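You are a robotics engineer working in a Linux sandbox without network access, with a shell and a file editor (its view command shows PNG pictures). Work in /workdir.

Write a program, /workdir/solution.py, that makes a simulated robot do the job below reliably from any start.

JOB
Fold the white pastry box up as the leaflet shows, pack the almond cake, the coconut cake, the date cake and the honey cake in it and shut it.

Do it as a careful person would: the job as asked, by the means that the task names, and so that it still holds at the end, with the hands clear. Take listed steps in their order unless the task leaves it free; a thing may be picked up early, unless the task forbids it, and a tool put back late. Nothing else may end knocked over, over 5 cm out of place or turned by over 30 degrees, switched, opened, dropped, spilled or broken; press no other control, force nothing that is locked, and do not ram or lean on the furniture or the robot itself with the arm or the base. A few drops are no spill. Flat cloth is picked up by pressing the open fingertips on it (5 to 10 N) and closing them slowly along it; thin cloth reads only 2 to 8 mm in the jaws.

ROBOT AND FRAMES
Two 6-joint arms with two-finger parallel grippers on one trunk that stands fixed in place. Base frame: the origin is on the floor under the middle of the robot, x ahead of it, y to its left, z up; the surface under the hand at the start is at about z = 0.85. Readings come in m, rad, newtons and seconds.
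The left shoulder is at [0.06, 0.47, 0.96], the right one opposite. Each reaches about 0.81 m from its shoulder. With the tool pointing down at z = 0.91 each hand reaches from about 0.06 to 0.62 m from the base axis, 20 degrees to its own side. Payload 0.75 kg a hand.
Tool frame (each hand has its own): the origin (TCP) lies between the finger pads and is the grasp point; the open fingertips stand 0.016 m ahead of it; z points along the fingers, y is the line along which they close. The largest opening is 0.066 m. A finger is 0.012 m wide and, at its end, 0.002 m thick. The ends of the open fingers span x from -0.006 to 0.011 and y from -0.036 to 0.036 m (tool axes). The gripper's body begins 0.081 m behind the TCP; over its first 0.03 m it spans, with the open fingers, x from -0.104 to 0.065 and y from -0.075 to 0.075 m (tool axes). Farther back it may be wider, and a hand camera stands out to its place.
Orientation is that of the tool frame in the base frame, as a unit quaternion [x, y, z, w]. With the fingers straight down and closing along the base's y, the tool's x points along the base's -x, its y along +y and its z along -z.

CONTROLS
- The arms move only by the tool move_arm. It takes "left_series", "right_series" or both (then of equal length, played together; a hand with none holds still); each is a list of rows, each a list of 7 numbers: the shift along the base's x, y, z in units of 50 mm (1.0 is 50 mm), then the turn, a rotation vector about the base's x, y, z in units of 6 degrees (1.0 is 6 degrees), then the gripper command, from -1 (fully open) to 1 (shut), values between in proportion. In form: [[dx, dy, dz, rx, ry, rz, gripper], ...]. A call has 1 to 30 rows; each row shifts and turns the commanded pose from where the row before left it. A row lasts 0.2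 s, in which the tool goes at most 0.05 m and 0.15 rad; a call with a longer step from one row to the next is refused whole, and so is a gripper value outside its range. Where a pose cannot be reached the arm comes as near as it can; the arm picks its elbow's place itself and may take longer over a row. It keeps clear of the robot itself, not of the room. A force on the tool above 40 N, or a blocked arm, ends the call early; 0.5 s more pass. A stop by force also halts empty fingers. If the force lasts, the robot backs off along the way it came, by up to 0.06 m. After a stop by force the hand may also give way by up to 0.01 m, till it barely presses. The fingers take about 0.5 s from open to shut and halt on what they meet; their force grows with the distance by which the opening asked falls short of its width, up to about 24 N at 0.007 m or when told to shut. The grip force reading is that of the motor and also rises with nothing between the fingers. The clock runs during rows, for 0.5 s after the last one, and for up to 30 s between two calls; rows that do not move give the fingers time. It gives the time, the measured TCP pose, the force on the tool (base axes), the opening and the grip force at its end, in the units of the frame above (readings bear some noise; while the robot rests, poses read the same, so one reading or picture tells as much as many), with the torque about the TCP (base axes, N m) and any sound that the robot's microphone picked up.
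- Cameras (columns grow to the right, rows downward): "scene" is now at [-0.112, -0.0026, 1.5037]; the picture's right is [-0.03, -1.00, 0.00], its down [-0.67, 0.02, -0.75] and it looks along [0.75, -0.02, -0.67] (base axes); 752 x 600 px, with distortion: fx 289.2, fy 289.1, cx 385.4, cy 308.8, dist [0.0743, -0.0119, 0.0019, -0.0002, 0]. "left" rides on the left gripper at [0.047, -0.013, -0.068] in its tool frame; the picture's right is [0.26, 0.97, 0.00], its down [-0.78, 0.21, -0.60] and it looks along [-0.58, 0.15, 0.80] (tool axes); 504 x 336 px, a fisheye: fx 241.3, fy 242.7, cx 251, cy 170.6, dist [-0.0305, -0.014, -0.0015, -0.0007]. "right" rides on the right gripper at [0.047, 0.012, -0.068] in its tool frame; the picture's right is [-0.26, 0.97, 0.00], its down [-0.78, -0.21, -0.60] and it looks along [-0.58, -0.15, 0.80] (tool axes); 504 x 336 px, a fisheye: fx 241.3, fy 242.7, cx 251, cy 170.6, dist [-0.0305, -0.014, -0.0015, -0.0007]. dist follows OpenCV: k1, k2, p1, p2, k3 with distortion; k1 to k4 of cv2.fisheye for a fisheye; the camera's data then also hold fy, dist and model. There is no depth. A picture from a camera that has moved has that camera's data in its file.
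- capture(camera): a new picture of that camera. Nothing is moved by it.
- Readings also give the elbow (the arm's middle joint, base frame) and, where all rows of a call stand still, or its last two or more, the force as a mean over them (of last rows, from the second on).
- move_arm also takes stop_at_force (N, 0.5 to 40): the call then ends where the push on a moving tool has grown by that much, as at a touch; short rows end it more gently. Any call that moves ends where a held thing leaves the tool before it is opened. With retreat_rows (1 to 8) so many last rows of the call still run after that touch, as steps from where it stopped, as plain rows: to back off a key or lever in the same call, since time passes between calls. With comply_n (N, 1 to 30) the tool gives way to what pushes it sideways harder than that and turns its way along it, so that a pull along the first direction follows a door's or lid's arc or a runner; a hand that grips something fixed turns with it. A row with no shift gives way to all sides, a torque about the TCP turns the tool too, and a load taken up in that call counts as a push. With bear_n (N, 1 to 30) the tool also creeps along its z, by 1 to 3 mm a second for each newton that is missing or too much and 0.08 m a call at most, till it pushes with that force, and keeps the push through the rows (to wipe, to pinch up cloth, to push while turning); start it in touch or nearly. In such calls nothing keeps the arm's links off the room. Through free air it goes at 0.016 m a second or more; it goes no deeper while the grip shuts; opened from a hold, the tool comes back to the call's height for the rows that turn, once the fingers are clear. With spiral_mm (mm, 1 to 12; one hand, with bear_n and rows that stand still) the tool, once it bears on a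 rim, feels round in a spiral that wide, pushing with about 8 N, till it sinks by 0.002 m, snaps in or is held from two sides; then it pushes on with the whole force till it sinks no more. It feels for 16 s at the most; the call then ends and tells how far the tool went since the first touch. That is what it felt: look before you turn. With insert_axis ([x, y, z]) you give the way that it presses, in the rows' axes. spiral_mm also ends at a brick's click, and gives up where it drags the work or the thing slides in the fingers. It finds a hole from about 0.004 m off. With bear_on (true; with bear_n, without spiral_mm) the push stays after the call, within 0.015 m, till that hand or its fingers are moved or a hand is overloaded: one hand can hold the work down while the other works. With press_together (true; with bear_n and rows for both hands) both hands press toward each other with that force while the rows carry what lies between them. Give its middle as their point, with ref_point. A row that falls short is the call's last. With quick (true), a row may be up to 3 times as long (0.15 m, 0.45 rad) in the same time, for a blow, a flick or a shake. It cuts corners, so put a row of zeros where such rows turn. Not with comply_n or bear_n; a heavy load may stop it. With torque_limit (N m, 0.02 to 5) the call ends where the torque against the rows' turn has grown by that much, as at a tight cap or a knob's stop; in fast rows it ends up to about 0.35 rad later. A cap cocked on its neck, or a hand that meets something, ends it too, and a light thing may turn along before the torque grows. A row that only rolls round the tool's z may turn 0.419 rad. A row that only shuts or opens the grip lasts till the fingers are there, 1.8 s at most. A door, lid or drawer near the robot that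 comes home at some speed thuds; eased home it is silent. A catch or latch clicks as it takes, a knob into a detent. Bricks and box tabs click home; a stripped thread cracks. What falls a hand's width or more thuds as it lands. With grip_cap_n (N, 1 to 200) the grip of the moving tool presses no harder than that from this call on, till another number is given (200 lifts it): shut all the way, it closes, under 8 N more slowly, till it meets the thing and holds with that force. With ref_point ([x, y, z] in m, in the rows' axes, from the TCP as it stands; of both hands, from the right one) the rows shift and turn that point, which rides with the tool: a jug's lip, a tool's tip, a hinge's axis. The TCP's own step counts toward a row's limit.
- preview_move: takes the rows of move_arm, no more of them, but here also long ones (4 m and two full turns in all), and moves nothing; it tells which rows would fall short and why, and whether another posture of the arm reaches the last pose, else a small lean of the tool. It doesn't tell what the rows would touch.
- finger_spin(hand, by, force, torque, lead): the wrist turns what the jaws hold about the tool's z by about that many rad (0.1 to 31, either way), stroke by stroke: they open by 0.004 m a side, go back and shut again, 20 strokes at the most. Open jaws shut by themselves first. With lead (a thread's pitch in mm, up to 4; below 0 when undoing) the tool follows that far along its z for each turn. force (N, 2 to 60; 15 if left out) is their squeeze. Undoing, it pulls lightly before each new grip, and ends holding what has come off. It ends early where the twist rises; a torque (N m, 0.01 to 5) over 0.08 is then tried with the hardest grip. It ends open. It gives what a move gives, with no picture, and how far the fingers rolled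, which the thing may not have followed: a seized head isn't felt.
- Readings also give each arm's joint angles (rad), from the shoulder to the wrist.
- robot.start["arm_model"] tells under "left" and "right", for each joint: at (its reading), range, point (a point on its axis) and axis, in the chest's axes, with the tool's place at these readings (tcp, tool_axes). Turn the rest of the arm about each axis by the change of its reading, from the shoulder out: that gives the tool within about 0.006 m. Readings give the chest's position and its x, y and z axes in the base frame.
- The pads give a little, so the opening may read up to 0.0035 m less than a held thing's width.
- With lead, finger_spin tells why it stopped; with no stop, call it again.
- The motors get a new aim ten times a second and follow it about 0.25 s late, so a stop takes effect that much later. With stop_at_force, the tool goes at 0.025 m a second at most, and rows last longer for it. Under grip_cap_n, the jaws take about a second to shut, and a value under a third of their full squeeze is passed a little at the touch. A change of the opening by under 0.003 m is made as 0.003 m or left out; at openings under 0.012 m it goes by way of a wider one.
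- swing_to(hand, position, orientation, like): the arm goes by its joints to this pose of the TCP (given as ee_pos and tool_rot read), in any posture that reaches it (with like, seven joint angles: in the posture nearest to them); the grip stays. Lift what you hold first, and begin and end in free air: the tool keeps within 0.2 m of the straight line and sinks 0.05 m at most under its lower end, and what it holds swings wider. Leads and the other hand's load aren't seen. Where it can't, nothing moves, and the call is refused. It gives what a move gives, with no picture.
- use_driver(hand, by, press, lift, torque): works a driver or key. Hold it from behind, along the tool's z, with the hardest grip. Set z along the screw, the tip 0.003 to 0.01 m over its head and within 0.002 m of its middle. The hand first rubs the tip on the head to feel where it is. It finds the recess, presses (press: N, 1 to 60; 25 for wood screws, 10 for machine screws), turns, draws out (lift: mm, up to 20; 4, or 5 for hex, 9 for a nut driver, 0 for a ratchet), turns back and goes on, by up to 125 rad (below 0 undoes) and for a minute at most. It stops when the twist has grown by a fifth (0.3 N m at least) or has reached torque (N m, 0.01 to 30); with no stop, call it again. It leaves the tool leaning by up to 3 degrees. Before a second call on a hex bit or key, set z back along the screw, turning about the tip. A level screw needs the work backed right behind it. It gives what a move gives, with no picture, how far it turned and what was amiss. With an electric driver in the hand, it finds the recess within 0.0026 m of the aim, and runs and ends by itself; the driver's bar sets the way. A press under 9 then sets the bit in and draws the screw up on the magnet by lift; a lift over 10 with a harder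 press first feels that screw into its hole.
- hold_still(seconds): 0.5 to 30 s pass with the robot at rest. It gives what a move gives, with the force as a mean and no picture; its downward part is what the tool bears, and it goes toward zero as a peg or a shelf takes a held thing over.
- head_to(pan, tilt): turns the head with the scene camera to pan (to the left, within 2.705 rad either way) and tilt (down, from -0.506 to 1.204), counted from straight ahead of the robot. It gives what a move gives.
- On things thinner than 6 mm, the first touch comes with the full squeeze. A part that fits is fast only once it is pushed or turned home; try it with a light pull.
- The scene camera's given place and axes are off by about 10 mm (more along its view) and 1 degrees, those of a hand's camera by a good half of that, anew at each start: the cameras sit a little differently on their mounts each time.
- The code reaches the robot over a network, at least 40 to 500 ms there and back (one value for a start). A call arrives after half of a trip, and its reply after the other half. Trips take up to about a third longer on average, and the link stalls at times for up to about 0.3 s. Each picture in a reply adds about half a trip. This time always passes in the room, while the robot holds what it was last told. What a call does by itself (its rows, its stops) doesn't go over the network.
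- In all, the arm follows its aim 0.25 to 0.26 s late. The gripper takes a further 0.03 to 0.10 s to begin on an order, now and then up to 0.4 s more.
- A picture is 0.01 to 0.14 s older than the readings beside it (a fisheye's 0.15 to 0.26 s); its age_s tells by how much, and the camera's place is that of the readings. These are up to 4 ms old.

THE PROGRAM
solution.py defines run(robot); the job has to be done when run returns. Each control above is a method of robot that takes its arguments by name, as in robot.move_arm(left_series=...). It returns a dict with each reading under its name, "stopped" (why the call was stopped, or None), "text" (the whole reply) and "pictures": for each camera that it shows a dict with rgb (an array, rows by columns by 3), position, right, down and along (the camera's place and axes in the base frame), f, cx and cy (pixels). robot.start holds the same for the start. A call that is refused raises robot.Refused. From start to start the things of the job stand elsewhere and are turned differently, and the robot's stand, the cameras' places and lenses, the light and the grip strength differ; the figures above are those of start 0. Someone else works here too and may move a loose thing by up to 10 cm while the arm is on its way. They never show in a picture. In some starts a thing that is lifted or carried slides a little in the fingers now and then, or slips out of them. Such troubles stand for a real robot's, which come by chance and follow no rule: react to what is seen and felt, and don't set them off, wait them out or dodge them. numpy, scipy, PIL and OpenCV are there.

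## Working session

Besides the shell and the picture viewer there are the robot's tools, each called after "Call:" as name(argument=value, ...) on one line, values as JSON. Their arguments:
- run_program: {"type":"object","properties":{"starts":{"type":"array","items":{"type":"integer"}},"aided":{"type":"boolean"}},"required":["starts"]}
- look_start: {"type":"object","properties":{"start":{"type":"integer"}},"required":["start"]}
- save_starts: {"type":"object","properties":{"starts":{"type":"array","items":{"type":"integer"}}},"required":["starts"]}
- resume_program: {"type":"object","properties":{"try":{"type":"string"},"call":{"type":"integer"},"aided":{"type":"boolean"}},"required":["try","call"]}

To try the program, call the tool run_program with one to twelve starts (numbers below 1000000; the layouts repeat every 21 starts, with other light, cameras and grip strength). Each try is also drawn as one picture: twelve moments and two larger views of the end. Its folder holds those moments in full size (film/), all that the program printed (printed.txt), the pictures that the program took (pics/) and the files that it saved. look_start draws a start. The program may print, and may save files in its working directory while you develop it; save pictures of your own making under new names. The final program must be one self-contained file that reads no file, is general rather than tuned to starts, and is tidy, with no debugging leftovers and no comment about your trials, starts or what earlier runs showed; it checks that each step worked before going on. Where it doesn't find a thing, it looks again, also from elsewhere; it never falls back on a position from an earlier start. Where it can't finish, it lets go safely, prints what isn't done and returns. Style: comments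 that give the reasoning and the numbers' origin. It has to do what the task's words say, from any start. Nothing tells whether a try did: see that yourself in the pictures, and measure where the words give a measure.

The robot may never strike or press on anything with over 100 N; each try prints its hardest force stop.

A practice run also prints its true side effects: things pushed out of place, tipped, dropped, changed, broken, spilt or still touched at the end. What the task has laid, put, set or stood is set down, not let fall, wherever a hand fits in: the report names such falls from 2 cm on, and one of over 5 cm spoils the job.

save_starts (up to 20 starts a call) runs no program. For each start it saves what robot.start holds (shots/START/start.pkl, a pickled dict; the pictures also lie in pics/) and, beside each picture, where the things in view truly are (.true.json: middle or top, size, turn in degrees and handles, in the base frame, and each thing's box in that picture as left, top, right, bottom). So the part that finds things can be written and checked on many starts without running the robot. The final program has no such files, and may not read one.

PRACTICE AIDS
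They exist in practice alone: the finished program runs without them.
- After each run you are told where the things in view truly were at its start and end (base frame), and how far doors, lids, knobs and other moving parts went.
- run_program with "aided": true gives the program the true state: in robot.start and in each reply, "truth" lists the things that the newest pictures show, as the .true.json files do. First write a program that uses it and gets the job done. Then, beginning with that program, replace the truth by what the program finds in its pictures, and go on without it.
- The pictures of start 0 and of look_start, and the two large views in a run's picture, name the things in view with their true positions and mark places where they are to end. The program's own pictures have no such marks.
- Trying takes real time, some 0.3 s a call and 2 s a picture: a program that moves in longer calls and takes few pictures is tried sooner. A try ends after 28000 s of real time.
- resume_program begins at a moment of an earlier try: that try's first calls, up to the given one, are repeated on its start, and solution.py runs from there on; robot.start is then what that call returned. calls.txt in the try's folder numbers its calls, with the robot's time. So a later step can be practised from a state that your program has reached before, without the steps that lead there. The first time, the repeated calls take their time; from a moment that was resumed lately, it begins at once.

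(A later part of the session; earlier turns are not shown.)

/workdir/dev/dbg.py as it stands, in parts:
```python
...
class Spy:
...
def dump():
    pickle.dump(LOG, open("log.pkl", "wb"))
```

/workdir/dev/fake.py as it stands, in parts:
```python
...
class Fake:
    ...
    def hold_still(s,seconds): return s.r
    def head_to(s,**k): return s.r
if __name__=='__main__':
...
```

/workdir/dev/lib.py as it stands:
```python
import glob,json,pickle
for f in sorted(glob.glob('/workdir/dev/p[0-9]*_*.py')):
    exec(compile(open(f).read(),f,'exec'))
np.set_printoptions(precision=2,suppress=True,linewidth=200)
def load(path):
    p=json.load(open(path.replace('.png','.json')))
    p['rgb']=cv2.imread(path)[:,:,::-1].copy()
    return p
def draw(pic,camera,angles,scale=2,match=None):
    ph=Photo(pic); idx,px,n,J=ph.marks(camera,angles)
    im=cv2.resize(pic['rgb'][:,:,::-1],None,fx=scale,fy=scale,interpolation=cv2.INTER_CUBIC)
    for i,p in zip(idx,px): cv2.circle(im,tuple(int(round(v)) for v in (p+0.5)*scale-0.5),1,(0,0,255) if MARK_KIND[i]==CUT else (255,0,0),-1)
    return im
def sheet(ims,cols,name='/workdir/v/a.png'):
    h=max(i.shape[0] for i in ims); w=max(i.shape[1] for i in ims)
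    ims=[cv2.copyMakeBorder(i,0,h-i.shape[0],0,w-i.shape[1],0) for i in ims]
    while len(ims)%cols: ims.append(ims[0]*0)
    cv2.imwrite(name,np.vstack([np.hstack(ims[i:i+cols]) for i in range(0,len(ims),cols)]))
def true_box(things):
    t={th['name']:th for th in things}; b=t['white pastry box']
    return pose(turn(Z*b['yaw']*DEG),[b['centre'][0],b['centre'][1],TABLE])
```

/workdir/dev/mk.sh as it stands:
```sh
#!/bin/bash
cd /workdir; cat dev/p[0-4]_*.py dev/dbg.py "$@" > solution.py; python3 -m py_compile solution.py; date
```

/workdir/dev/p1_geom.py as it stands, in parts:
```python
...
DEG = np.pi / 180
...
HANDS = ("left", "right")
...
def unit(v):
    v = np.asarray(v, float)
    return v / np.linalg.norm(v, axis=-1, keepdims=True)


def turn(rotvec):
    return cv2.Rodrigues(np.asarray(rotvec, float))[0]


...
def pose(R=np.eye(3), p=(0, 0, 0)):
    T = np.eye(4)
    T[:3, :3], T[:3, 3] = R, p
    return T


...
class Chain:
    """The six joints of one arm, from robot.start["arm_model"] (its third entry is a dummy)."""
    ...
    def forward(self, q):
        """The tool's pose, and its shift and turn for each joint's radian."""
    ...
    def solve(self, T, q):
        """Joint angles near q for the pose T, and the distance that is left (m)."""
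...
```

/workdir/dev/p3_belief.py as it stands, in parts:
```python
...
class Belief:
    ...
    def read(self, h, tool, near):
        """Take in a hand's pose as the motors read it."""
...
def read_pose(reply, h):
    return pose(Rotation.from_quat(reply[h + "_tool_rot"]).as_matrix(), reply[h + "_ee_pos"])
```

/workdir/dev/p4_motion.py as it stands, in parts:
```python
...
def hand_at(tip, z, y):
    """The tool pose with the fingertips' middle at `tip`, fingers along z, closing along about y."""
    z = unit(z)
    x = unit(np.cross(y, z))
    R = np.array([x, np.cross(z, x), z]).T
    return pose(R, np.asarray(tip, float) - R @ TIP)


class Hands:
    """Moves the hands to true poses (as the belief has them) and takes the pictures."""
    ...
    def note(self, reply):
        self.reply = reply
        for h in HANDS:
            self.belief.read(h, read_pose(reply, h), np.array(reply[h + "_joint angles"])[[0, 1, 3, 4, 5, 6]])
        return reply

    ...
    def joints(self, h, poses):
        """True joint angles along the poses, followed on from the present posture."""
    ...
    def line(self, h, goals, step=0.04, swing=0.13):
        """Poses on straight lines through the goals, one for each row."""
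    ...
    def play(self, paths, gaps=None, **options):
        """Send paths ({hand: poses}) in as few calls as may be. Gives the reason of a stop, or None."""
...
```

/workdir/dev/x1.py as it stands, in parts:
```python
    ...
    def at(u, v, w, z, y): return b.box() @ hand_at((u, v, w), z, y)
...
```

View /workdir/v/a.png

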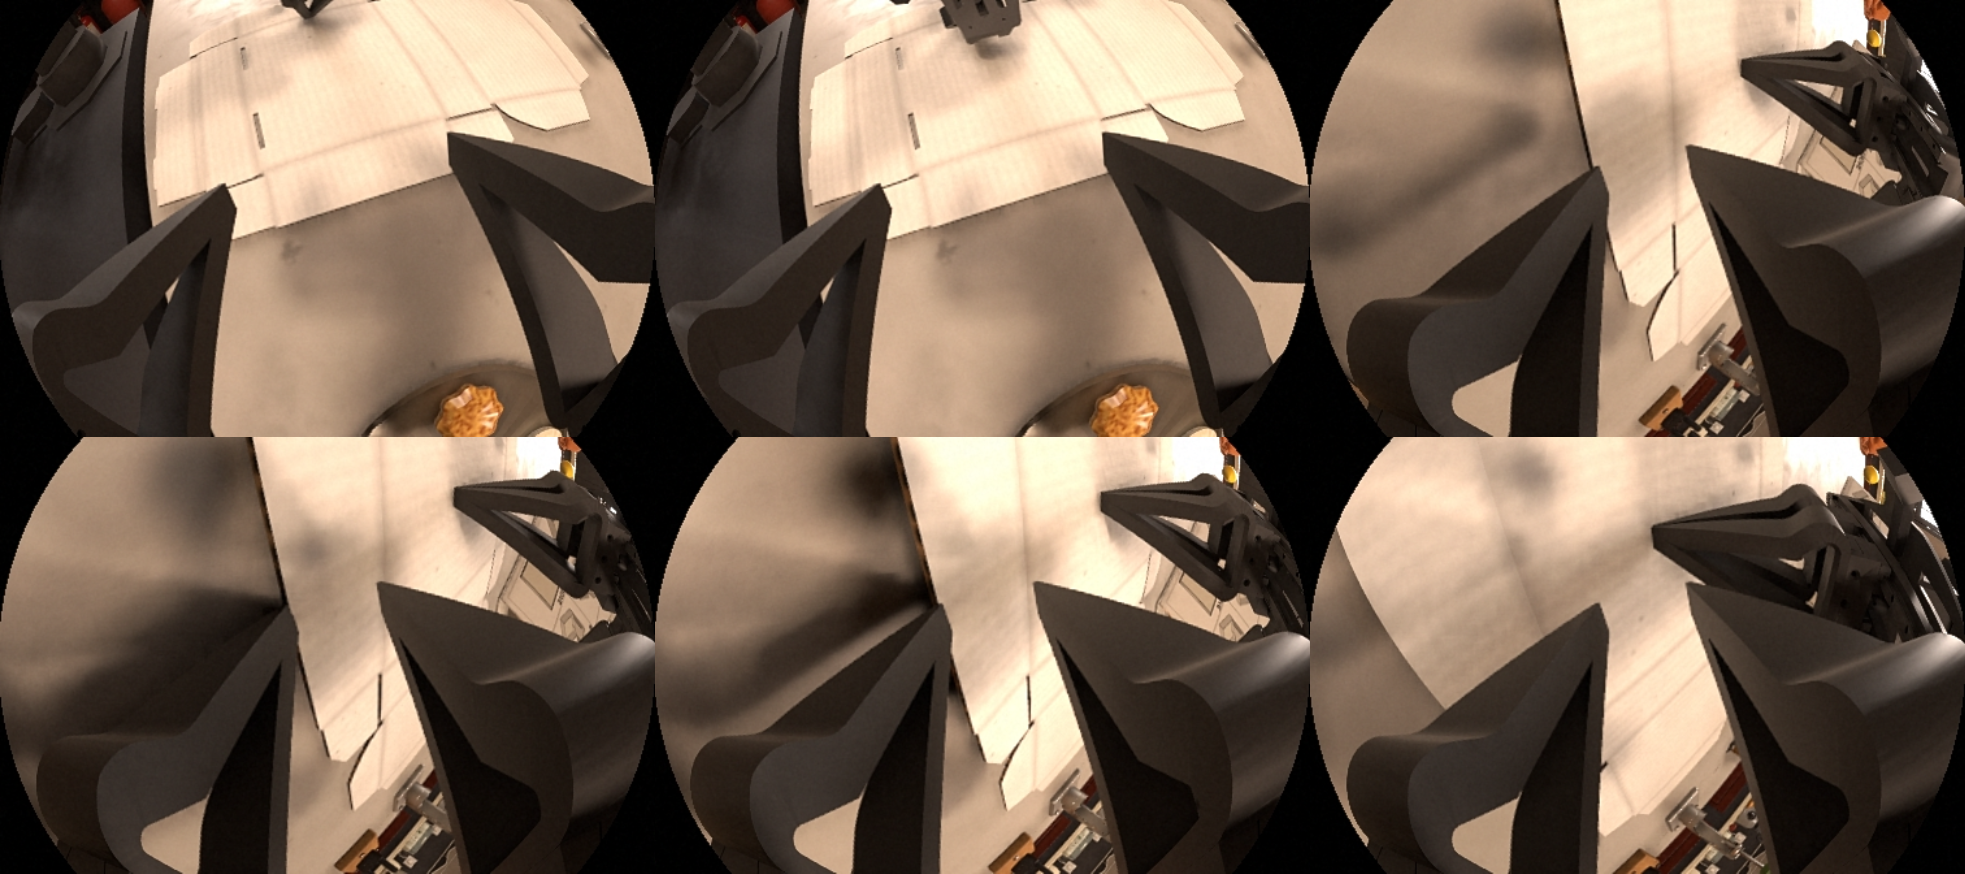

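View /workdir/runs/007_start0/film.png

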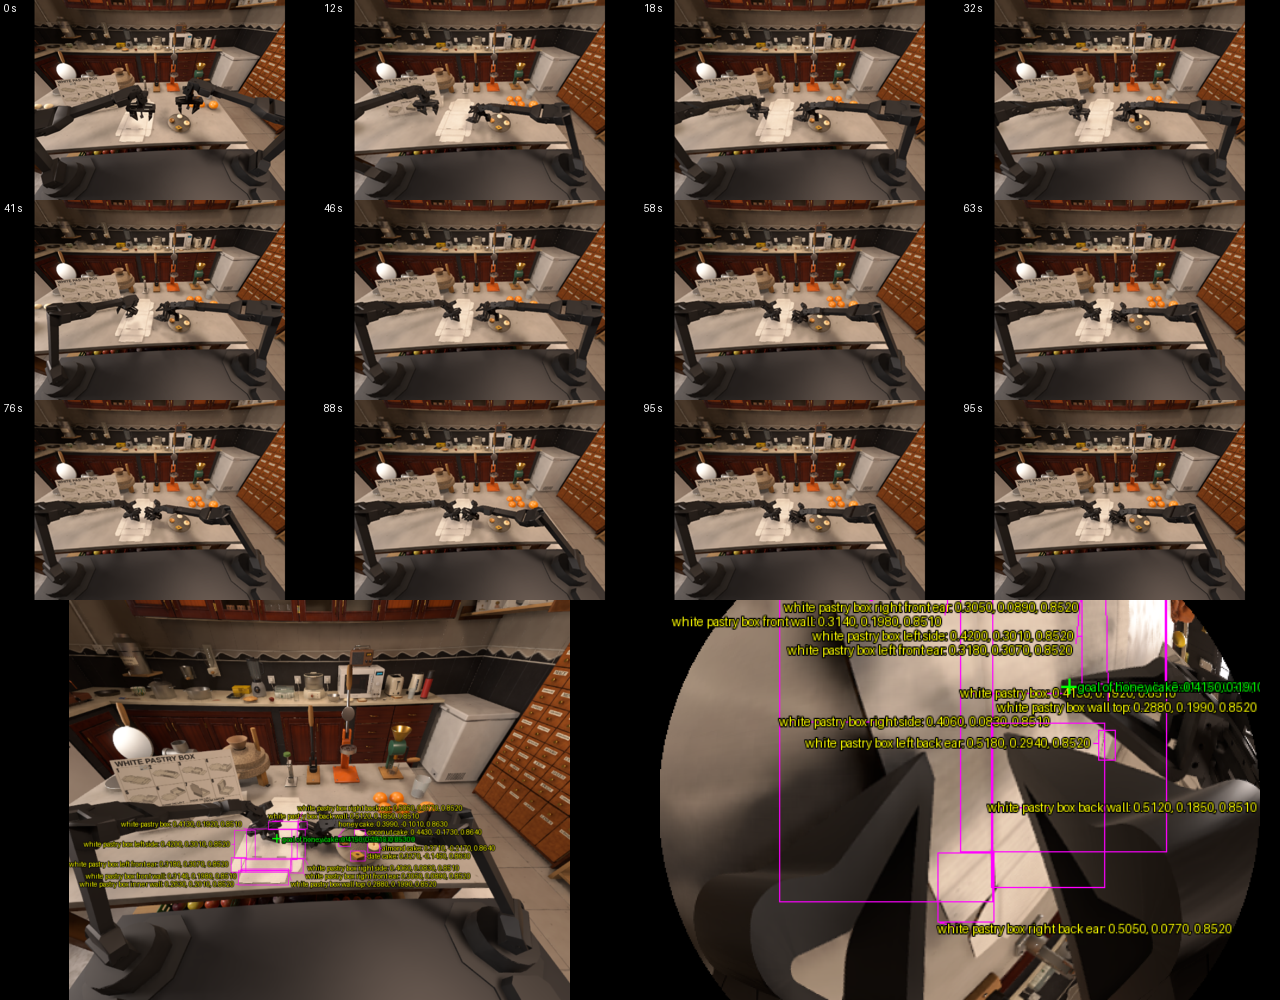

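```bash
cd /workdir; cat > dev/fr.py <<'EOF'
exec(open('/workdir/dev/lib.py').read())
import sys
run=sys.argv[1]; n0=int(sys.argv[2])
LOG=pickle.load(open(f'/workdir/runs/{run}/log.pkl','rb'))
start=pickle.load(open(f'/workdir/shots/{n0}/start.pkl','rb'))
ch={h:Chain(start['arm_model'][h],np.array(start['chest position'])) for h in HANDS}
for h in HANDS:
    print(h)
    T=read_pose(start,h); qc=ch[h].at.copy(); qr=qc.copy()
    for n,name,kw,r in LOG:
        if name!='move_arm' : continue
        rows=kw.get(h+'_series')
        qn=ch[h].solve(read_pose(r,h),np.array(r[h+'_joint angles'])[[0,1,3,4,5,6]])[0]
        if not rows: continue
        q0=qc.copy(); lastd=np.zeros(6)
        for row in rows:
            T=pose(turn(np.array(row[3:6])*6*DEG)@T[:3,:3],T[:3,3]+np.array(row[:3])*.05)
            q=ch[h].solve(T,qc)[0]
            if np.abs(q-qc).max()>1e-4: lastd=q-qc
            qc=q
        J=ch[h].forward(qn)[1]
        F=np.r_[r.get(h+'_mean force',r[h+'_ft_force']),r[h+'_moment']]
        print(n,len(rows),'dq',np.round((qc-q0)/DEG,1),'last',np.round(lastd/DEG,1),'miss',np.round((qc-qn)/DEG,2),'tau',np.round(J.T@F,2), 'rd-ik',np.round((np.array(r[h+'_joint angles'])[[0,1,3,4,5,6]]-qn)/DEG,1) if '-j' in sys.argv else '')
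EOF
python3 dev/fr.py 007_start0 0
```

```text
left
1 4 dq [-18.6  -1.5  11.6  -0.  -11.4 -22.5] last [-4.7  0.6  1.5  0.1 -2.4 -5.7] miss [ 0.25 -0.24  0.12 -0.5   0.23 -0.18] tau [ 0.08 -0.21 -1.28  0.05 -0.8   0.06] rd-ik 
3 13 dq [-25.2  -3.7  19.3  36.  -18.4  45.2] last [-1.6 -0.5  2.2  2.7 -2.4  3.2] miss [-0.51 -0.27  0.4   1.51 -0.27 -1.39] tau [-0.78  0.11 -2.06  0.21 -1.43 -0.06] rd-ik 
5 12 dq [  2.7  -6.6  -1.4 -32.3  12.6 -63.6] last [ 0.4 -1.5  1.4 -2.6 -0.9 -5.5] miss [ 0.9  -0.23  0.38 -1.18 -0.73  0.22] tau [-0.6  -0.13 -1.95 -0.14 -1.21  0.06] rd-ik 
13 3 dq [  4.2  13.7   0.7  -0.1 -14.5   4.2] last [ 1.3  5.  -0.6  0.  -4.4  1.2] miss [ 0.45  1.31 -0.57 -0.89 -0.42  0.81] tau [ 0.05 -0.68 -0.51  0.02  0.01 -0.05] rd-ik 
14 1 dq [ 0.5  1.3 -0.6 -0.9 -0.5  0.8] last [ 0.5  1.3 -0.6 -0.9 -0.5  0.8] miss [ 0.65  1.3  -1.24 -1.24 -0.2   1.02] tau [ 0.1   0.21  1.62  0.03  1.04 -0.03] rd-ik 
15 1 dq [ 0.2 -0.  -0.7 -0.3  0.2  0.2] last [ 0.2 -0.  -0.7 -0.3  0.2  0.2] miss [ 0.66  1.04 -1.26 -1.06 -0.17  1.03] tau [-0.07  0.44  1.91 -0.12  1.03 -0.05] rd-ik 
18 3 dq [-1.2  1.5  1.7  2.7 -4.5 -2.8] last [-1.2  1.5  1.7  2.7 -4.5 -2.8] miss [-0.07  1.2  -0.55 -0.58 -0.17  0.31] tau [ 0.19 -0.9  -0.78  0.11 -0.08  0.01] rd-ik 
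19 3 dq [-0.   0.4  0.3  0.  -0.6 -0. ] last [-0.   0.4  0.3  0.  -0.6 -0. ] miss [ 0.07  1.19 -0.41 -0.64 -0.4   0.62] tau [ 0.12 -0.79 -0.79  0.12 -0.16  0.05] rd-ik 
20 3 dq [-0.   0.2  0.1  0.  -0.3 -0. ] last [-0.   0.2  0.1  0.  -0.3 -0. ] miss [ 0.12  1.21 -0.42 -0.6  -0.3   0.56] tau [-0.05 -2.48 -2.09 -0.03 -0.19  0.07] rd-ik 
21 3 dq [-0.   0.2  0.1  0.  -0.3 -0. ] last [-0.   0.2  0.1  0.  -0.3 -0. ] miss [ 0.18  1.42 -0.31 -0.71 -0.59  0.66] tau [ 0.12 -3.71 -2.59 -0.04  0.07  0.08] rd-ik 
22 7 dq [0. 0. 0. 0. 0. 0.] last [0. 0. 0. 0. 0. 0.] miss [ 0.58  1.59 -0.67 -0.81 -0.26  0.68] tau [-0.4  -3.45 -1.87  0.25  0.27  0.1 ] rd-ik 
23 3 dq [  5.    2.   -3.8 -10.6   5.9  10.3] last [ 1.6  0.8 -1.3 -3.3  2.2  3.1] miss [ 0.58  1.75 -0.82 -1.05  0.2   0.86] tau [-0.28 -2.54 -0.74 -0.04  0.56  0.02] rd-ik 
24 3 dq [ 4.6  3.1 -4.2 -8.6  7.3  7.8] last [ 1.5  1.1 -1.4 -2.7  2.5  2.3] miss [ 0.47  1.93 -1.08 -0.49  0.56  0.39] tau [-0.27 -1.79  0.27 -0.02  0.96 -0.05] rd-ik 
26 3 dq [ 4.1  4.  -4.5 -7.   8.   5.7] last [ 1.3  1.4 -1.5 -2.2  2.7  1.7] miss [ 0.46  1.95 -1.02 -0.35  0.6   0.71] tau [-0.17 -2.83 -0.52 -0.19  1.03  0.  ] rd-ik 
27 3 dq [ 3.5  4.8 -4.8 -6.   8.3  3.9] last [ 1.1  1.7 -1.6 -1.9  2.8  1.1] miss [ 0.41  1.7  -0.65 -0.26  0.23  0.9 ] tau [-0.47 -2.48 -0.28 -0.44  1.11 -0.13] rd-ik 
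29 4 dq [-0.  -5.6 -5.1 -0.   9.4 -5.2] last [ 0.  -1.2 -1.6 -0.1  2.4 -1.4] miss [ 0.4  -0.32 -1.61 -0.54  0.66  0.03] tau [-0.67  1.52  1.09  0.15 -0.16  0.08] rd-ik 
31 9 dq [-10.8  -8.9  14.5  56.2 -37.9 -27.7] last [-1.3  0.1  2.3  8.5 -3.6 -6.4] miss [-0.19 -0.49 -0.22 -0.45  0.14 -0.22] tau [-0.83  0.37 -1.77  0.06 -1.36  0.05] rd-ik 
35 2 dq [-0.2  4.3  4.1  3.1 -6.7 -5.7] last [-0.1  2.5  1.8  1.7 -3.6 -2.9] miss [-0.24  1.15 -0.85 -0.89  0.09  0.04] tau [-0.14 -1.03 -1.01  0.22 -0.2   0.03] rd-ik 
36 6 dq [-0.   0.  -0.  -0.  -0.1  0. ] last [-0.   0.  -0.  -0.  -0.1  0. ] miss [-0.19  0.52 -0.79 -1.59  0.73  0.52] tau [-0.23 -3.7  -0.98  0.19  0.89  0.01] rd-ik 
right
5 12 dq [  3.7  18.7 -11.1  11.4 -25.4  51.8] last [ 0.8  2.3 -1.4  0.4 -3.7  6.8] miss [-0.03  0.15 -0.34  1.21 -0.8  -0.66] tau [ 0.07  0.96  2.56 -0.12  1.71 -0.04] rd-ik 
7 8 dq [  2.5   6.2   8.   19.2 -42.7  28. ] last [ 0.9  1.3  0.4  1.9 -5.6  4.1] miss [-0.16 -0.23  1.46  5.61 -1.9  -5.07] tau [-0.81 -1.6  -1.11 -0.13 -0.39 -0.12] rd-ik 
9 2 dq [  2.4  11.9 -13.   -5.3  -0.7   6.8] last [ 1.3  6.  -7.1 -3.1  0.3  3.9] miss [-0.4   0.04 -0.52  4.52 -1.07 -4.68] tau [-0.02  0.2   1.88 -0.11  1.11 -0.02] rd-ik 
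11 4 dq [ -7.3 -25.9  30.   31.7  -1.2 -33.8] last [-2.1 -6.   5.8  6.2  1.5 -6.6] miss [-0.94 -1.31  0.67  5.92  0.53 -6.15] tau [ 0.24  0.79 -1.41  0.24 -0.68  0.07] rd-ik 
37 14 dq [  0.6  16.8 -12.1 -15.2   0.3 -86.8] last [ 0.2  1.1 -0.7 -1.5 -0.7 -5.7] miss [ 0.18  0.27 -1.54 -1.41  0.57  0.81] tau [ 0.04 -0.62  0.85 -0.07  0.47  0.01] rd-ik 
38 1 dq [ 0.1  0.3 -1.5 -1.5  0.6  0.8] last [ 0.1  0.3 -1.5 -1.5  0.6  0.8] miss [ 0.24  0.41 -1.75 -1.26  0.79  1.03] tau [-0.04 -0.04  1.55 -0.18  0.68 -0.02] rd-ik 
39 1 dq [ 0.1  0.1 -0.2  0.2  0.2  0.2] last [ 0.1  0.1 -0.2  0.2  0.2  0.2] miss [ 0.24  0.37 -1.65 -0.82  0.75  1.07] tau [ 0.41 -0.1   1.29 -0.18  0.72 -0.08] rd-ik 
41 3 dq [-0.   1.7  0.1  2.9 -1.1 -3.1] last [-0.   1.7  0.1  2.9 -1.1 -3.1] miss [ 0.16  0.38 -1.42 -0.94  0.87  0.64] tau [-0.19 -1.06  0.19 -0.    0.28  0.02] rd-ik 
42 3 dq [ 0.   0.3  0.1  0.7 -0.3 -0.8] last [ 0.   0.3  0.1  0.7 -0.3 -0.8] miss [ 0.15  0.34 -1.35 -1.23  1.    0.92] tau [ 0.1  -1.05 -0.14  0.09  0.21  0.06] rd-ik 
43 3 dq [ 0.   0.2  0.1  0.5 -0.2 -0.5] last [ 0.   0.2  0.1  0.5 -0.2 -0.5] miss [ 0.1   0.48 -1.37 -1.61  1.11  1.23] tau [ 0.06 -1.52 -0.72  0.06  0.   -0.03] rd-ik 
44 3 dq [ 0.   0.2  0.1  0.5 -0.2 -0.5] last [ 0.   0.2  0.1  0.5 -0.2 -0.5] miss [ 0.11  0.48 -1.21 -1.09  0.93  0.83] tau [ 0.06 -1.46 -0.73  0.07 -0.04  0.  ] rd-ik 
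45 3 dq [ 0.   0.2  0.1  0.5 -0.2 -0.5] last [ 0.   0.2  0.1  0.5 -0.2 -0.5] miss [ 0.13  0.52 -1.22 -1.38  0.92  1.1 ] tau [ 0.17 -1.75 -0.73  0.12  0.08  0.02] rd-ik 
46 3 dq [ 0.5  1.1 -2.1 -2.3  0.4  2.8] last [ 0.5  1.1 -2.1 -2.3  0.4  2.8] miss [ 0.53  0.85 -1.81 -1.74  1.05  1.87] tau [-0.35 -2.46  0.86 -0.08  0.76  0.02] rd-ik 
47 3 dq [ 0.3  0.6 -1.1 -1.2  0.2  1.4] last [ 0.3  0.6 -1.1 -1.2  0.2  1.4] miss [ 0.85  0.94 -1.87 -0.96  1.14  1.3 ] tau [-1.43 -2.71  1.34 -0.3   0.78 -0.04] rd-ik 
48 3 dq [ 0.3  0.6 -1.1 -1.2  0.2  1.4] last [ 0.3  0.6 -1.1 -1.2  0.2  1.4] miss [ 1.24  0.99 -1.98 -1.14  1.16  1.47] tau [-1.77 -2.63  1.77 -0.34  0.96 -0.01] rd-ik 
50 5 dq [ 0.1 -0.7 -1.1 -2.8  1.4  3. ] last [ 0.  -0.2 -0.3 -0.9  0.4  0.9] miss [ 1.23  0.18 -2.1  -0.62  1.15  1.03] tau [-1.36  0.5   2.77 -0.5   0.99 -0.08] rd-ik 
51 4 dq [ 0.1 -0.3 -0.8 -1.7  0.8  1.9] last [ 0.1 -0.2 -0.4 -0.8  0.4  0.9] miss [ 1.17 -0.15 -2.49 -0.84  1.05  1.21] tau [-1.15  1.47  2.74 -0.51  0.9  -0.09] rd-ik 
52 5 dq [ 0.3 -0.1 -1.8 -2.7  1.3  3.1] last [ 0.1 -0.  -0.6 -0.9  0.5  1. ] miss [ 1.43 -0.2  -2.68 -0.77  0.65  1.19] tau [-1.56  1.91  4.17 -0.64  1.65 -0.03] rd-ik 
54 6 dq [ 0.9  2.  -5.  -4.3  2.1  5.2] last [ 0.1  0.3 -0.9 -0.7  0.4  0.9] miss [ 0.3   0.55 -2.04 -1.14  0.98  1.23] tau [ 0.09  0.1   1.82 -0.19  1.01 -0.03] rd-ik 
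55 2 dq [-1.3 -2.   7.5  8.1 -3.9 -9.6] last [-0.7 -0.6  3.8  4.9 -2.2 -5.7] miss [-0.83 -0.79 -0.76 -0.65  0.9  -0.03] tau [ 0.3  -0.88 -2.54  0.34 -1.04  0.06] rd-ik 
56 12 dq [  2.2   4.6 -13.3 -11.9   6.2  14.3] last [ 0.2  0.5 -1.  -0.6  0.4  0.7] miss [ 0.4   0.54 -2.2  -1.17  1.18  1.39] tau [ 0.02  0.45  2.01 -0.19  1.14 -0.04] rd-ik 
57 2 dq [ -2.2  -4.6  13.3  11.9  -6.3 -14.3] last [-0.7 -0.6  3.8  4.9 -2.2 -5.7] miss [-0.51 -1.05 -0.41 -1.48  0.81  1.05] tau [ 0.34 -1.11 -2.42  0.35 -0.91  0.06] rd-ik 
58 16 dq [  2.8   6.9 -17.2 -13.8   7.5  16.7] last [ 0.1  0.6 -1.  -0.4  0.3  0.5] miss [ 0.35  0.48 -2.36 -1.03  1.32  1.27] tau [-0.17  0.12  1.88 -0.18  1.13 -0.01] rd-ik 
60 2 dq [ -2.8  -6.9  17.2  13.8  -7.5 -16.7] last [-0.7 -0.6  3.8  4.9 -2.2 -5.7] miss [-0.71 -0.61 -1.19 -1.87  1.07  1.3 ] tau [-0.2  -0.4  -1.84  0.26 -0.83  0.08] rd-ik 
61 20 dq [  3.4   9.4 -20.7 -15.1   8.2  18.4] last [ 0.1  0.6 -0.8 -0.3  0.1  0.3] miss [ 0.4   0.3  -1.7  -0.85  0.78  1.  ] tau [ 0.23  0.25  1.91 -0.14  1.26 -0.05] rd-ik 
62 3 dq [ -3.3  -9.4  20.7  15.1  -8.2 -18.4] last [-0.7 -0.6  3.8  4.9 -2.2 -5.7] miss [-0.29 -0.92 -0.65 -1.77  0.89  1.42] tau [-0.57 -0.9  -2.4   0.25 -1.12  0.06] rd-ik 
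```

```bash
cd /workdir; sed -e 's/T=read_pose(start,h); qc/T=read_pose(start,h); T[:3,:3]=np.diag([-1.,1,-1]); qc/' dev/fr.py > /tmp/fr2.py; python3 /tmp/fr2.py 007_start0 0 | cut -c1-200 | awk '{print}' | sed -e 's/last.*miss/miss/' ; python3 - <<'EOF'
import pickle,numpy as np
for n in range(21):
    s=pickle.load(open(f'/workdir/shots/{n}/start.pkl','rb'))
    print(n,s['left_ee_pos'],s['left_tool_rot'],s['left_ft_force'],s['right_ee_pos'],s['right_tool_rot'])
EOF
```

```text
left
1 4 dq [-18.9  -2.3  12.7   0.6 -12.8 -22.6] miss [-0.02 -1.01  1.22  0.07 -1.24 -0.29] tau [ 0.08 -0.21 -1.28  0.05 -0.8   0.06] rd-ik 
3 13 dq [-24.6  -3.7  19.   35.  -18.4  45.9] miss [-0.16 -0.98  1.19  1.06 -1.72 -0.72] tau [-0.78  0.11 -2.06  0.21 -1.43 -0.06] rd-ik 
5 12 dq [  1.9  -6.5  -1.5 -30.9  13.  -64.8] miss [ 0.41 -0.81  1.13 -0.26 -1.77 -0.25] tau [-0.6  -0.13 -1.95 -0.14 -1.21  0.06] rd-ik 
13 3 dq [  4.3  13.7   0.8  -0.1 -14.8   4. ] miss [ 0.05  0.75  0.31  0.05 -1.69  0.18] tau [ 0.05 -0.68 -0.51  0.02  0.01 -0.05] rd-ik 
14 1 dq [ 0.5  1.3 -0.6 -0.9 -0.5  0.8] miss [ 0.26  0.73 -0.35 -0.31 -1.49  0.41] tau [ 0.1   0.21  1.62  0.03  1.04 -0.03] rd-ik 
15 1 dq [ 0.2 -0.  -0.7 -0.3  0.2  0.2] miss [ 0.27  0.47 -0.36 -0.14 -1.46  0.42] tau [-0.07  0.44  1.91 -0.12  1.03 -0.05] rd-ik 
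18 3 dq [-1.2  1.6  1.7  2.8 -4.5 -3. ] miss [-0.48  0.68  0.34  0.47 -1.45 -0.45] tau [ 0.19 -0.9  -0.78  0.11 -0.08  0.01] rd-ik 
19 3 dq [-0.   0.4  0.3  0.  -0.6 -0.1] miss [-0.33  0.67  0.48  0.42 -1.68 -0.16] tau [ 0.12 -0.79 -0.79  0.12 -0.16  0.05] rd-ik 
20 3 dq [-0.   0.2  0.1  0.  -0.3 -0. ] miss [-0.28  0.7   0.47  0.46 -1.58 -0.23] tau [-0.05 -2.48 -2.09 -0.03 -0.19  0.07] rd-ik 
21 3 dq [-0.   0.2  0.1  0.  -0.3 -0. ] miss [-0.22  0.91  0.58  0.35 -1.87 -0.13] tau [ 0.12 -3.71 -2.59 -0.04  0.07  0.08] rd-ik 
22 7 dq [0. 0. 0. 0. 0. 0.] miss [ 0.18  1.08  0.22  0.26 -1.54 -0.11] tau [-0.4  -3.45 -1.87  0.25  0.27  0.1 ] rd-ik 
23 3 dq [  5.    1.9  -3.7 -10.9   5.8  10.7] miss [ 0.23  1.12  0.11 -0.32 -1.21  0.43] tau [-0.28 -2.54 -0.74 -0.04  0.56  0.02] rd-ik 
24 3 dq [ 4.6  3.  -4.1 -8.8  7.3  8.1] miss [ 0.19  1.21 -0.12 -0.01 -0.9   0.24] tau [-0.27 -1.79  0.27 -0.02  0.96 -0.05] rd-ik 
26 3 dq [ 4.1  3.9 -4.5 -7.2  8.   5.9] miss [ 0.25  1.17 -0.03 -0.02 -0.87  0.75] tau [-0.17 -2.83 -0.52 -0.19  1.03  0.  ] rd-ik 
27 3 dq [ 3.6  4.7 -4.7 -6.1  8.3  4. ] miss [ 0.27  0.87  0.35 -0.   -1.21  1.07] tau [-0.47 -2.48 -0.28 -0.44  1.11 -0.13] rd-ik 
29 4 dq [-0.  -5.6 -5.2  0.1  9.5 -5.2] miss [ 0.26 -1.15 -0.69 -0.16 -0.68  0.22] tau [-0.67  1.52  1.09  0.15 -0.16  0.08] rd-ik 
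31 9 dq [-11.   -8.5  14.7  57.2 -37.8 -28.9] miss [-0.47 -0.97  0.87  0.89 -1.14 -1.23] tau [-0.83  0.37 -1.77  0.06 -1.36  0.05] rd-ik 
35 2 dq [-0.2  4.4  4.   3.3 -6.6 -6. ] miss [-0.53  0.77  0.18  0.73 -1.08 -1.28] tau [-0.14 -1.03 -1.01  0.22 -0.2   0.03] rd-ik 
36 6 dq [-0.   0.  -0.   0.  -0.1  0. ] miss [-0.47  0.13  0.24  0.04 -0.44 -0.81] tau [-0.23 -3.7  -0.98  0.19  0.89  0.01] rd-ik 
right
5 12 dq [  4.1  18.1 -10.3  10.4 -26.6  52.8] miss [ 0.35 -0.37  0.52  0.18 -1.97  0.29] tau [ 0.07  0.96  2.56 -0.12  1.71 -0.04] rd-ik 
7 8 dq [  2.6   6.7   7.   16.6 -41.8  31. ] miss [ 0.28 -0.3   1.31  1.94 -2.14 -1.15] tau [-0.81 -1.6  -1.11 -0.13 -0.39 -0.12] rd-ik 
9 2 dq [  2.3  12.  -13.   -5.4  -0.5   6.9] miss [ 0.01  0.01 -0.72  0.73 -1.1  -0.68] tau [-0.02  0.2   1.88 -0.11  1.11 -0.02] rd-ik 
11 4 dq [ -7.3 -26.   30.1  32.2  -2.1 -34.1] miss [-0.44 -1.48  0.62  2.57 -0.44 -2.46] tau [ 0.24  0.79 -1.41  0.24 -0.68  0.07] rd-ik 
37 14 dq [  0.2  16.8 -11.   -8.5  -0.2 -93.5] miss [ 0.2   0.04 -0.52  1.88 -0.92 -2.21] tau [ 0.04 -0.62  0.85 -0.07  0.47  0.01] rd-ik 
38 1 dq [ 0.1  0.3 -1.4 -1.7  0.6  0.9] miss [ 0.26  0.18 -0.72  1.89 -0.71 -1.85] tau [-0.04 -0.04  1.55 -0.18  0.68 -0.02] rd-ik 
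39 1 dq [ 0.1  0.1 -0.2  0.2  0.2  0.3] miss [ 0.26  0.13 -0.61  2.29 -0.77 -1.77] tau [ 0.41 -0.1   1.29 -0.18  0.72 -0.08] rd-ik 
41 3 dq [-0.   1.7  0.1  3.3 -1.  -3.5] miss [ 0.18  0.16 -0.4   2.54 -0.57 -2.56] tau [-0.19 -1.06  0.19 -0.    0.28  0.02] rd-ik 
42 3 dq [ 0.   0.3  0.1  0.8 -0.3 -0.9] miss [ 0.16  0.13 -0.34  2.35 -0.42 -2.39] tau [ 0.1  -1.05 -0.14  0.09  0.21  0.06] rd-ik 
43 3 dq [ 0.   0.2  0.1  0.5 -0.2 -0.6] miss [ 0.12  0.27 -0.36  2.04 -0.3  -2.14] tau [ 0.06 -1.52 -0.72  0.06  0.   -0.03] rd-ik 
44 3 dq [ 0.   0.2  0.1  0.6 -0.2 -0.6] miss [ 0.13  0.28 -0.2   2.62 -0.46 -2.61] tau [ 0.06 -1.46 -0.73  0.07 -0.04  0.  ] rd-ik 
45 3 dq [ 0.   0.2  0.1  0.6 -0.2 -0.6] miss [ 0.15  0.32 -0.22  2.4  -0.47 -2.41] tau [ 0.17 -1.75 -0.73  0.12  0.08  0.02] rd-ik 
46 3 dq [ 0.5  1.1 -2.1 -2.6  0.3  3. ] miss [ 0.55  0.63 -0.78  1.8  -0.41 -1.4 ] tau [-0.35 -2.46  0.86 -0.08  0.76  0.02] rd-ik 
47 3 dq [ 0.3  0.6 -1.1 -1.3  0.2  1.5] miss [ 0.88  0.71 -0.83  2.47 -0.35 -1.86] tau [-1.43 -2.71  1.34 -0.3   0.78 -0.04] rd-ik 
48 3 dq [ 0.3  0.6 -1.1 -1.3  0.2  1.5] miss [ 1.26  0.76 -0.93  2.16 -0.36 -1.57] tau [-1.77 -2.63  1.77 -0.34  0.96 -0.01] rd-ik 
50 5 dq [ 0.1 -0.7 -1.1 -3.2  1.3  3.4] miss [ 1.25 -0.08 -1.01  2.28 -0.44 -1.6 ] tau [-1.36  0.5   2.77 -0.5   0.99 -0.08] rd-ik 
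51 4 dq [ 0.1 -0.4 -0.7 -1.9  0.8  2.1] miss [ 1.19 -0.43 -1.38  1.84 -0.59 -1.21] tau [-1.15  1.47  2.74 -0.51  0.9  -0.09] rd-ik 
52 5 dq [ 0.3 -0.1 -1.7 -3.   1.3  3.4] miss [ 1.46 -0.51 -1.53  1.57 -1.05 -0.89] tau [-1.56  1.91  4.17 -0.64  1.65 -0.03] rd-ik 
54 6 dq [ 0.9  2.  -4.9 -4.8  2.   5.7] miss [ 0.33  0.19 -0.8   0.72 -0.84 -0.38] tau [ 0.09  0.1   1.82 -0.19  1.01 -0.03] rd-ik 
55 2 dq [ -1.3  -1.9   7.4   9.   -3.7 -10.5] miss [-0.81 -1.06  0.33  2.16 -0.7  -2.57] tau [ 0.3  -0.88 -2.54  0.34 -1.04  0.06] rd-ik 
56 12 dq [  2.3   4.4 -13.  -13.2   5.9  15.6] miss [ 0.44  0.11 -0.84  0.29 -0.75  0.16] tau [ 0.02  0.45  2.01 -0.19  1.14 -0.04] rd-ik 
57 2 dq [ -2.2  -4.4  13.   13.2  -5.9 -15.6] miss [-0.49 -1.32  0.68  1.34 -0.8  -1.5 ] tau [ 0.34 -1.11 -2.42  0.35 -0.91  0.06] rd-ik 
58 16 dq [  2.9   6.7 -16.9 -15.3   7.1  18.2] miss [ 0.38  0.01 -0.91  0.26 -0.68  0.21] tau [-0.17  0.12  1.88 -0.18  1.13 -0.01] rd-ik 
60 2 dq [ -2.9  -6.7  16.9  15.3  -7.1 -18.2] miss [-0.69 -0.88 -0.1   0.95 -0.53 -1.26] tau [-0.2  -0.4  -1.84  0.26 -0.83  0.08] rd-ik 
61 20 dq [  3.4   9.1 -20.3 -16.7   7.8  20. ] miss [ 0.44 -0.22 -0.16  0.33 -1.28  0.03] tau [ 0.23  0.25  1.91 -0.14  1.26 -0.05] rd-ik 
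62 3 dq [ -3.4  -9.1  20.3  16.7  -7.8 -20. ] miss [-0.26 -1.19  0.44  1.06 -0.72 -1.14] tau [-0.57 -0.9  -2.4   0.25 -1.12  0.06] rd-ik 
0 [0.2711, 0.1022, 1.0553] [0.002, 1.0, 0.01, -0.005] [0.2, -0.6, 0.1] [0.3093, -0.1717, 1.0566] [-0.002, 1.0, -0.008, -0.006]
1 [0.2877, 0.0327, 1.0528] [0.003, 1.0, 0.01, -0.006] [0.3, 0.3, 0.0] [0.2718, -0.2269, 1.1516] [-0.002, 1.0, -0.007, -0.006]
2 [0.2862, 0.0417, 1.0539] [0.002, 1.0, 0.01, -0.005] [-0.4, 0.6, 0.4] [0.2917, -0.2017, 1.1411] [-0.001, 1.0, -0.006, -0.005]
3 [0.3138, 0.1647, 1.1113] [0.001, 1.0, 0.008, -0.006] [0.4, 0.0, 0.8] [0.3529, -0.6847, 1.0466] [0.003, 1.0, 0.008, -0.012]
4 [0.3306, 0.2569, 1.1189] [0.001, 1.0, 0.005, -0.008] [0.4, -0.4, 0.2] [0.3764, -0.648, 1.0487] [0.001, 1.0, 0.006, -0.011]
5 [0.2774, 0.0837, 1.054] [0.003, 1.0, 0.01, -0.005] [0.5, -1.5, -0.5] [0.3007, -0.1867, 1.0879] [-0.002, 1.0, -0.008, -0.006]
6 [0.3177, 0.1552, 1.0553] [0.002, 1.0, 0.008, -0.006] [0.5, 0.0, -0.1] [0.2756, -0.0852, 1.0831] [-0.003, 1.0, -0.01, -0.005]
7 [0.2748, 0.0918, 1.0794] [0.002, 1.0, 0.009, -0.006] [-1.0, -0.5, 0.3] [0.3089, -0.1733, 1.0554] [-0.002, 1.0, -0.008, -0.006]
8 [0.2764, 0.0865, 1.0546] [0.003, 1.0, 0.01, -0.005] [1.0, 0.0, 0.8] [0.3268, -0.1325, 1.0552] [-0.003, 1.0, -0.007, -0.006]
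9 [0.2804, 0.073, 1.0555] [0.002, 1.0, 0.01, -0.005] [-0.3, -0.2, -0.8] [0.319, -0.1523, 1.0564] [-0.003, 1.0, -0.007, -0.007]
10 [0.3508, 0.2275, 1.0828] [0.002, 1.0, 0.006, -0.007] [-0.4, 0.2, 0.3] [0.2822, -0.0619, 1.0537] [-0.001, 1.0, -0.011, -0.005]
11 [0.2984, 0.1919, 1.0912] [0.001, 1.0, 0.007, -0.007] [0.4, -0.4, 0.2] [0.2804, -0.0697, 1.0542] [-0.002, 1.0, -0.01, -0.005]
12 [0.2881, 0.0177, 1.0531] [0.003, 1.0, 0.011, -0.005] [0.0, 0.6, -0.7] [0.2931, -0.1988, 1.145] [-0.002, 1.0, -0.006, -0.006]
13 [0.2842, 0.0532, 1.0544] [0.002, 1.0, 0.01, -0.005] [0.9, 0.9, -0.8] [0.367, -0.3865, 1.127] [-0.002, 1.0, -0.002, -0.008]
14 [0.3255, 0.1383, 1.0544] [0.002, 1.0, 0.009, -0.007] [-0.3, -0.3, 0.2] [0.2725, -0.095, 1.0542] [-0.004, 1.0, -0.009, -0.005]
15 [0.3161, 0.1594, 1.0553] [0.002, 1.0, 0.01, -0.007] [-0.1, 0.6, -0.1] [0.2622, -0.1225, 1.1019] [-0.003, 1.0, -0.009, -0.004]
16 [0.2729, 0.0977, 1.0544] [0.002, 1.0, 0.009, -0.005] [-0.2, 0.3, 0.0] [0.3243, -0.7187, 1.0443] [0.002, 1.0, 0.009, -0.011]
17 [0.3876, 0.2449, 1.0548] [0.001, 1.0, 0.006, -0.009] [-1.2, -0.2, 0.1] [0.2666, -0.112, 1.0898] [-0.003, 1.0, -0.008, -0.005]
18 [0.3181, 0.1557, 1.0551] [0.002, 1.0, 0.008, -0.007] [0.2, 0.3, -0.6] [0.3238, -0.1403, 1.055] [-0.003, 1.0, -0.008, -0.007]
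19 [0.3609, 0.211, 1.0555] [0.0, 1.0, 0.006, -0.009] [0.4, -0.4, -0.7] [0.2836, -0.05, 1.0539] [-0.003, 1.0, -0.01, -0.005]
20 [0.3572, 0.2173, 1.0558] [0.001, 1.0, 0.006, -0.007] [0.3, 0.0, -0.9] [0.3738, -0.6522, 1.0429] [0.002, 1.0, 0.006, -0.011]
```

```bash
cd /workdir; cat > dev/x2.py <<'EOF'

def run(robot):
    robot = Spy(robot)
    try: work(robot)
    finally: dump()

def work(robot):
    import time
    print("real", time.time())
    pickle.dump({k: v for k, v in robot.start.items() if k != "pictures"}, open("start.pkl", "wb"))
    H = Hands(robot); b = H.belief
    rng = np.random.default_rng(int(robot.start["pictures"]["scene"]["f"] * 10))
    try:
        r = robot.preview_move(left_series=[[0] * 6 + [-1]]); print(r["text"], {k: v for k, v in r.items() if k not in ("text", "pictures", "truth")})
    except Exception as e: print("pv", e)
    for k in range(26):
        paths = {}
        for h, s in (("left", 1), ("right", -1)):
            while True:
                tip = np.array([rng.uniform(0.22, 0.42), s * rng.uniform(0.13, 0.38), rng.uniform(0.91, 0.98)])
                z = unit([rng.uniform(-0.4, 0.8), -s * rng.uniform(-0.5, 1.1), -1])
                a = rng.uniform(-1.3, 1.3) - s * 0.6
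                T = hand_at(tip, z, turn(a * Z) @ Y)
                try: qs = H.joints(h, H.line(h, [T]))
                except Trouble: continue
                if min(abs(q[4]) for q in qs) > 0.35 and len(qs) < 13: break
            d = rng.choice([-1, 1], 6) * np.array([1.5, 2, 2, 3, 3, 3]) * DEG
            paths[h] = H.line(h, [T]) + [b.chain[h].forward(qs[-1] + d * t)[0] for t in (0, 0.5, 0.8, 1)]
        n = max(map(len, paths.values()))
        for h in paths: paths[h] = [paths[h][0]] * (n - len(paths[h])) + paths[h]
        if H.play(paths): print("stopped", H.reply["stopped"]); break
        if k % 3 == 0: H.note(robot.hold_still(seconds=1.0))
        if k % 6 == 1:
            for t in (-0.25, -0.25, -0.25):
                H.play({h: [b.chain[h].forward(H.joints(h, [H.aim[h]])[0] + t * d)[0]] for h in HANDS})
    print("real", time.time())
EOF
dev/mk.sh dev/x2.py; sed -i 's/    def head_to/    def preview_move(s,**k): return s.r\n    def head_to/' dev/fake.py; python3 dev/fake.py 0 | cut -c1-100; python3 dev/fake.py 5 | cut -c1-100
```

```text
real 1798370279.1914325
time: 0.0
left_ee_pos: [0.2711, 0.1022, 1.0553]
left_tool_rot: [0.002, 1.0, 0.01, -0.005]
left_ft_force: [0.2, -0.6, 0.1]
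left_moment: [-0.03, 0.0, 0.01]
left_opening: 0.066
left_finger_force: 0.0
left_joint angles: [1.051, 0.241, 0.0, 1.271, 0.0, 1.655, 1.045]
left_elbow: [0.1241, 0.358, 1.237]
right_ee_pos: [0.3093, -0.1717, 1.0566]
right_tool_rot: [-0.002, 1.0, -0.008, -0.006]
right_ft_force: [0.8, 0.6, 0.1]
right_moment: [-0.02, -0.01, -0.02]
right_opening: 0.066
right_finger_force: 0.1
right_joint angles: [0.874, 0.113, 0.0, 1.442, 0.0, 1.607, 0.869]
right_elbow: [0.1203, -0.3991, 1.251]
chest position: [-0.0, 0.0, 0.9599]
chest axes: [[1.0, 0.0, 0.0], [0.0, 1.0, 0.0], [0.0, 0.0, 1.0]]
head pan, tilt: [-0.028, 0.728] {'stopped': None, 'time': 0.0, 'left_ee_pos': [0.2711, 0.1022, 1.055
real 1798370284.7846076
real 1798370287.9788888
time: 0.0
left_ee_pos: [0.2774, 0.0837, 1.054]
left_tool_rot: [0.003, 1.0, 0.01, -0.005]
left_ft_force: [0.5, -1.5, -0.5]
left_moment: [0.01, -0.03, -0.03]
left_opening: 0.066
left_finger_force: 0.0
left_joint angles: [1.058, 0.312, 0.0, 1.169, 0.0, 1.682, 1.052]
left_elbow: [0.133, 0.3398, 1.2269]
right_ee_pos: [0.3007, -0.1867, 1.0879]
right_tool_rot: [-0.002, 1.0, -0.008, -0.006]
right_ft_force: [-0.5, 0.1, -0.4]
right_moment: [0.01, -0.04, -0.03]
right_opening: 0.066
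right_finger_force: 0.0
right_joint angles: [0.867, 0.061, 0.0, 1.403, 0.0, 1.696, 0.862]
right_elbow: [0.1099, -0.4111, 1.2559]
chest position: [-0.0001, -0.0, 0.9599]
chest axes: [[1.0, 0.0, 0.0], [0.0, 1.0, 0.0], [0.0, 0.0, 1.0]]
head pan, tilt: [-0.105, 0.899] {'stopped': None, 'time': 0.0, 'left_ee_pos': [0.2774, 0.0837, 1.054
real 1798370293.7959213
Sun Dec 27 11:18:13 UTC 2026
```

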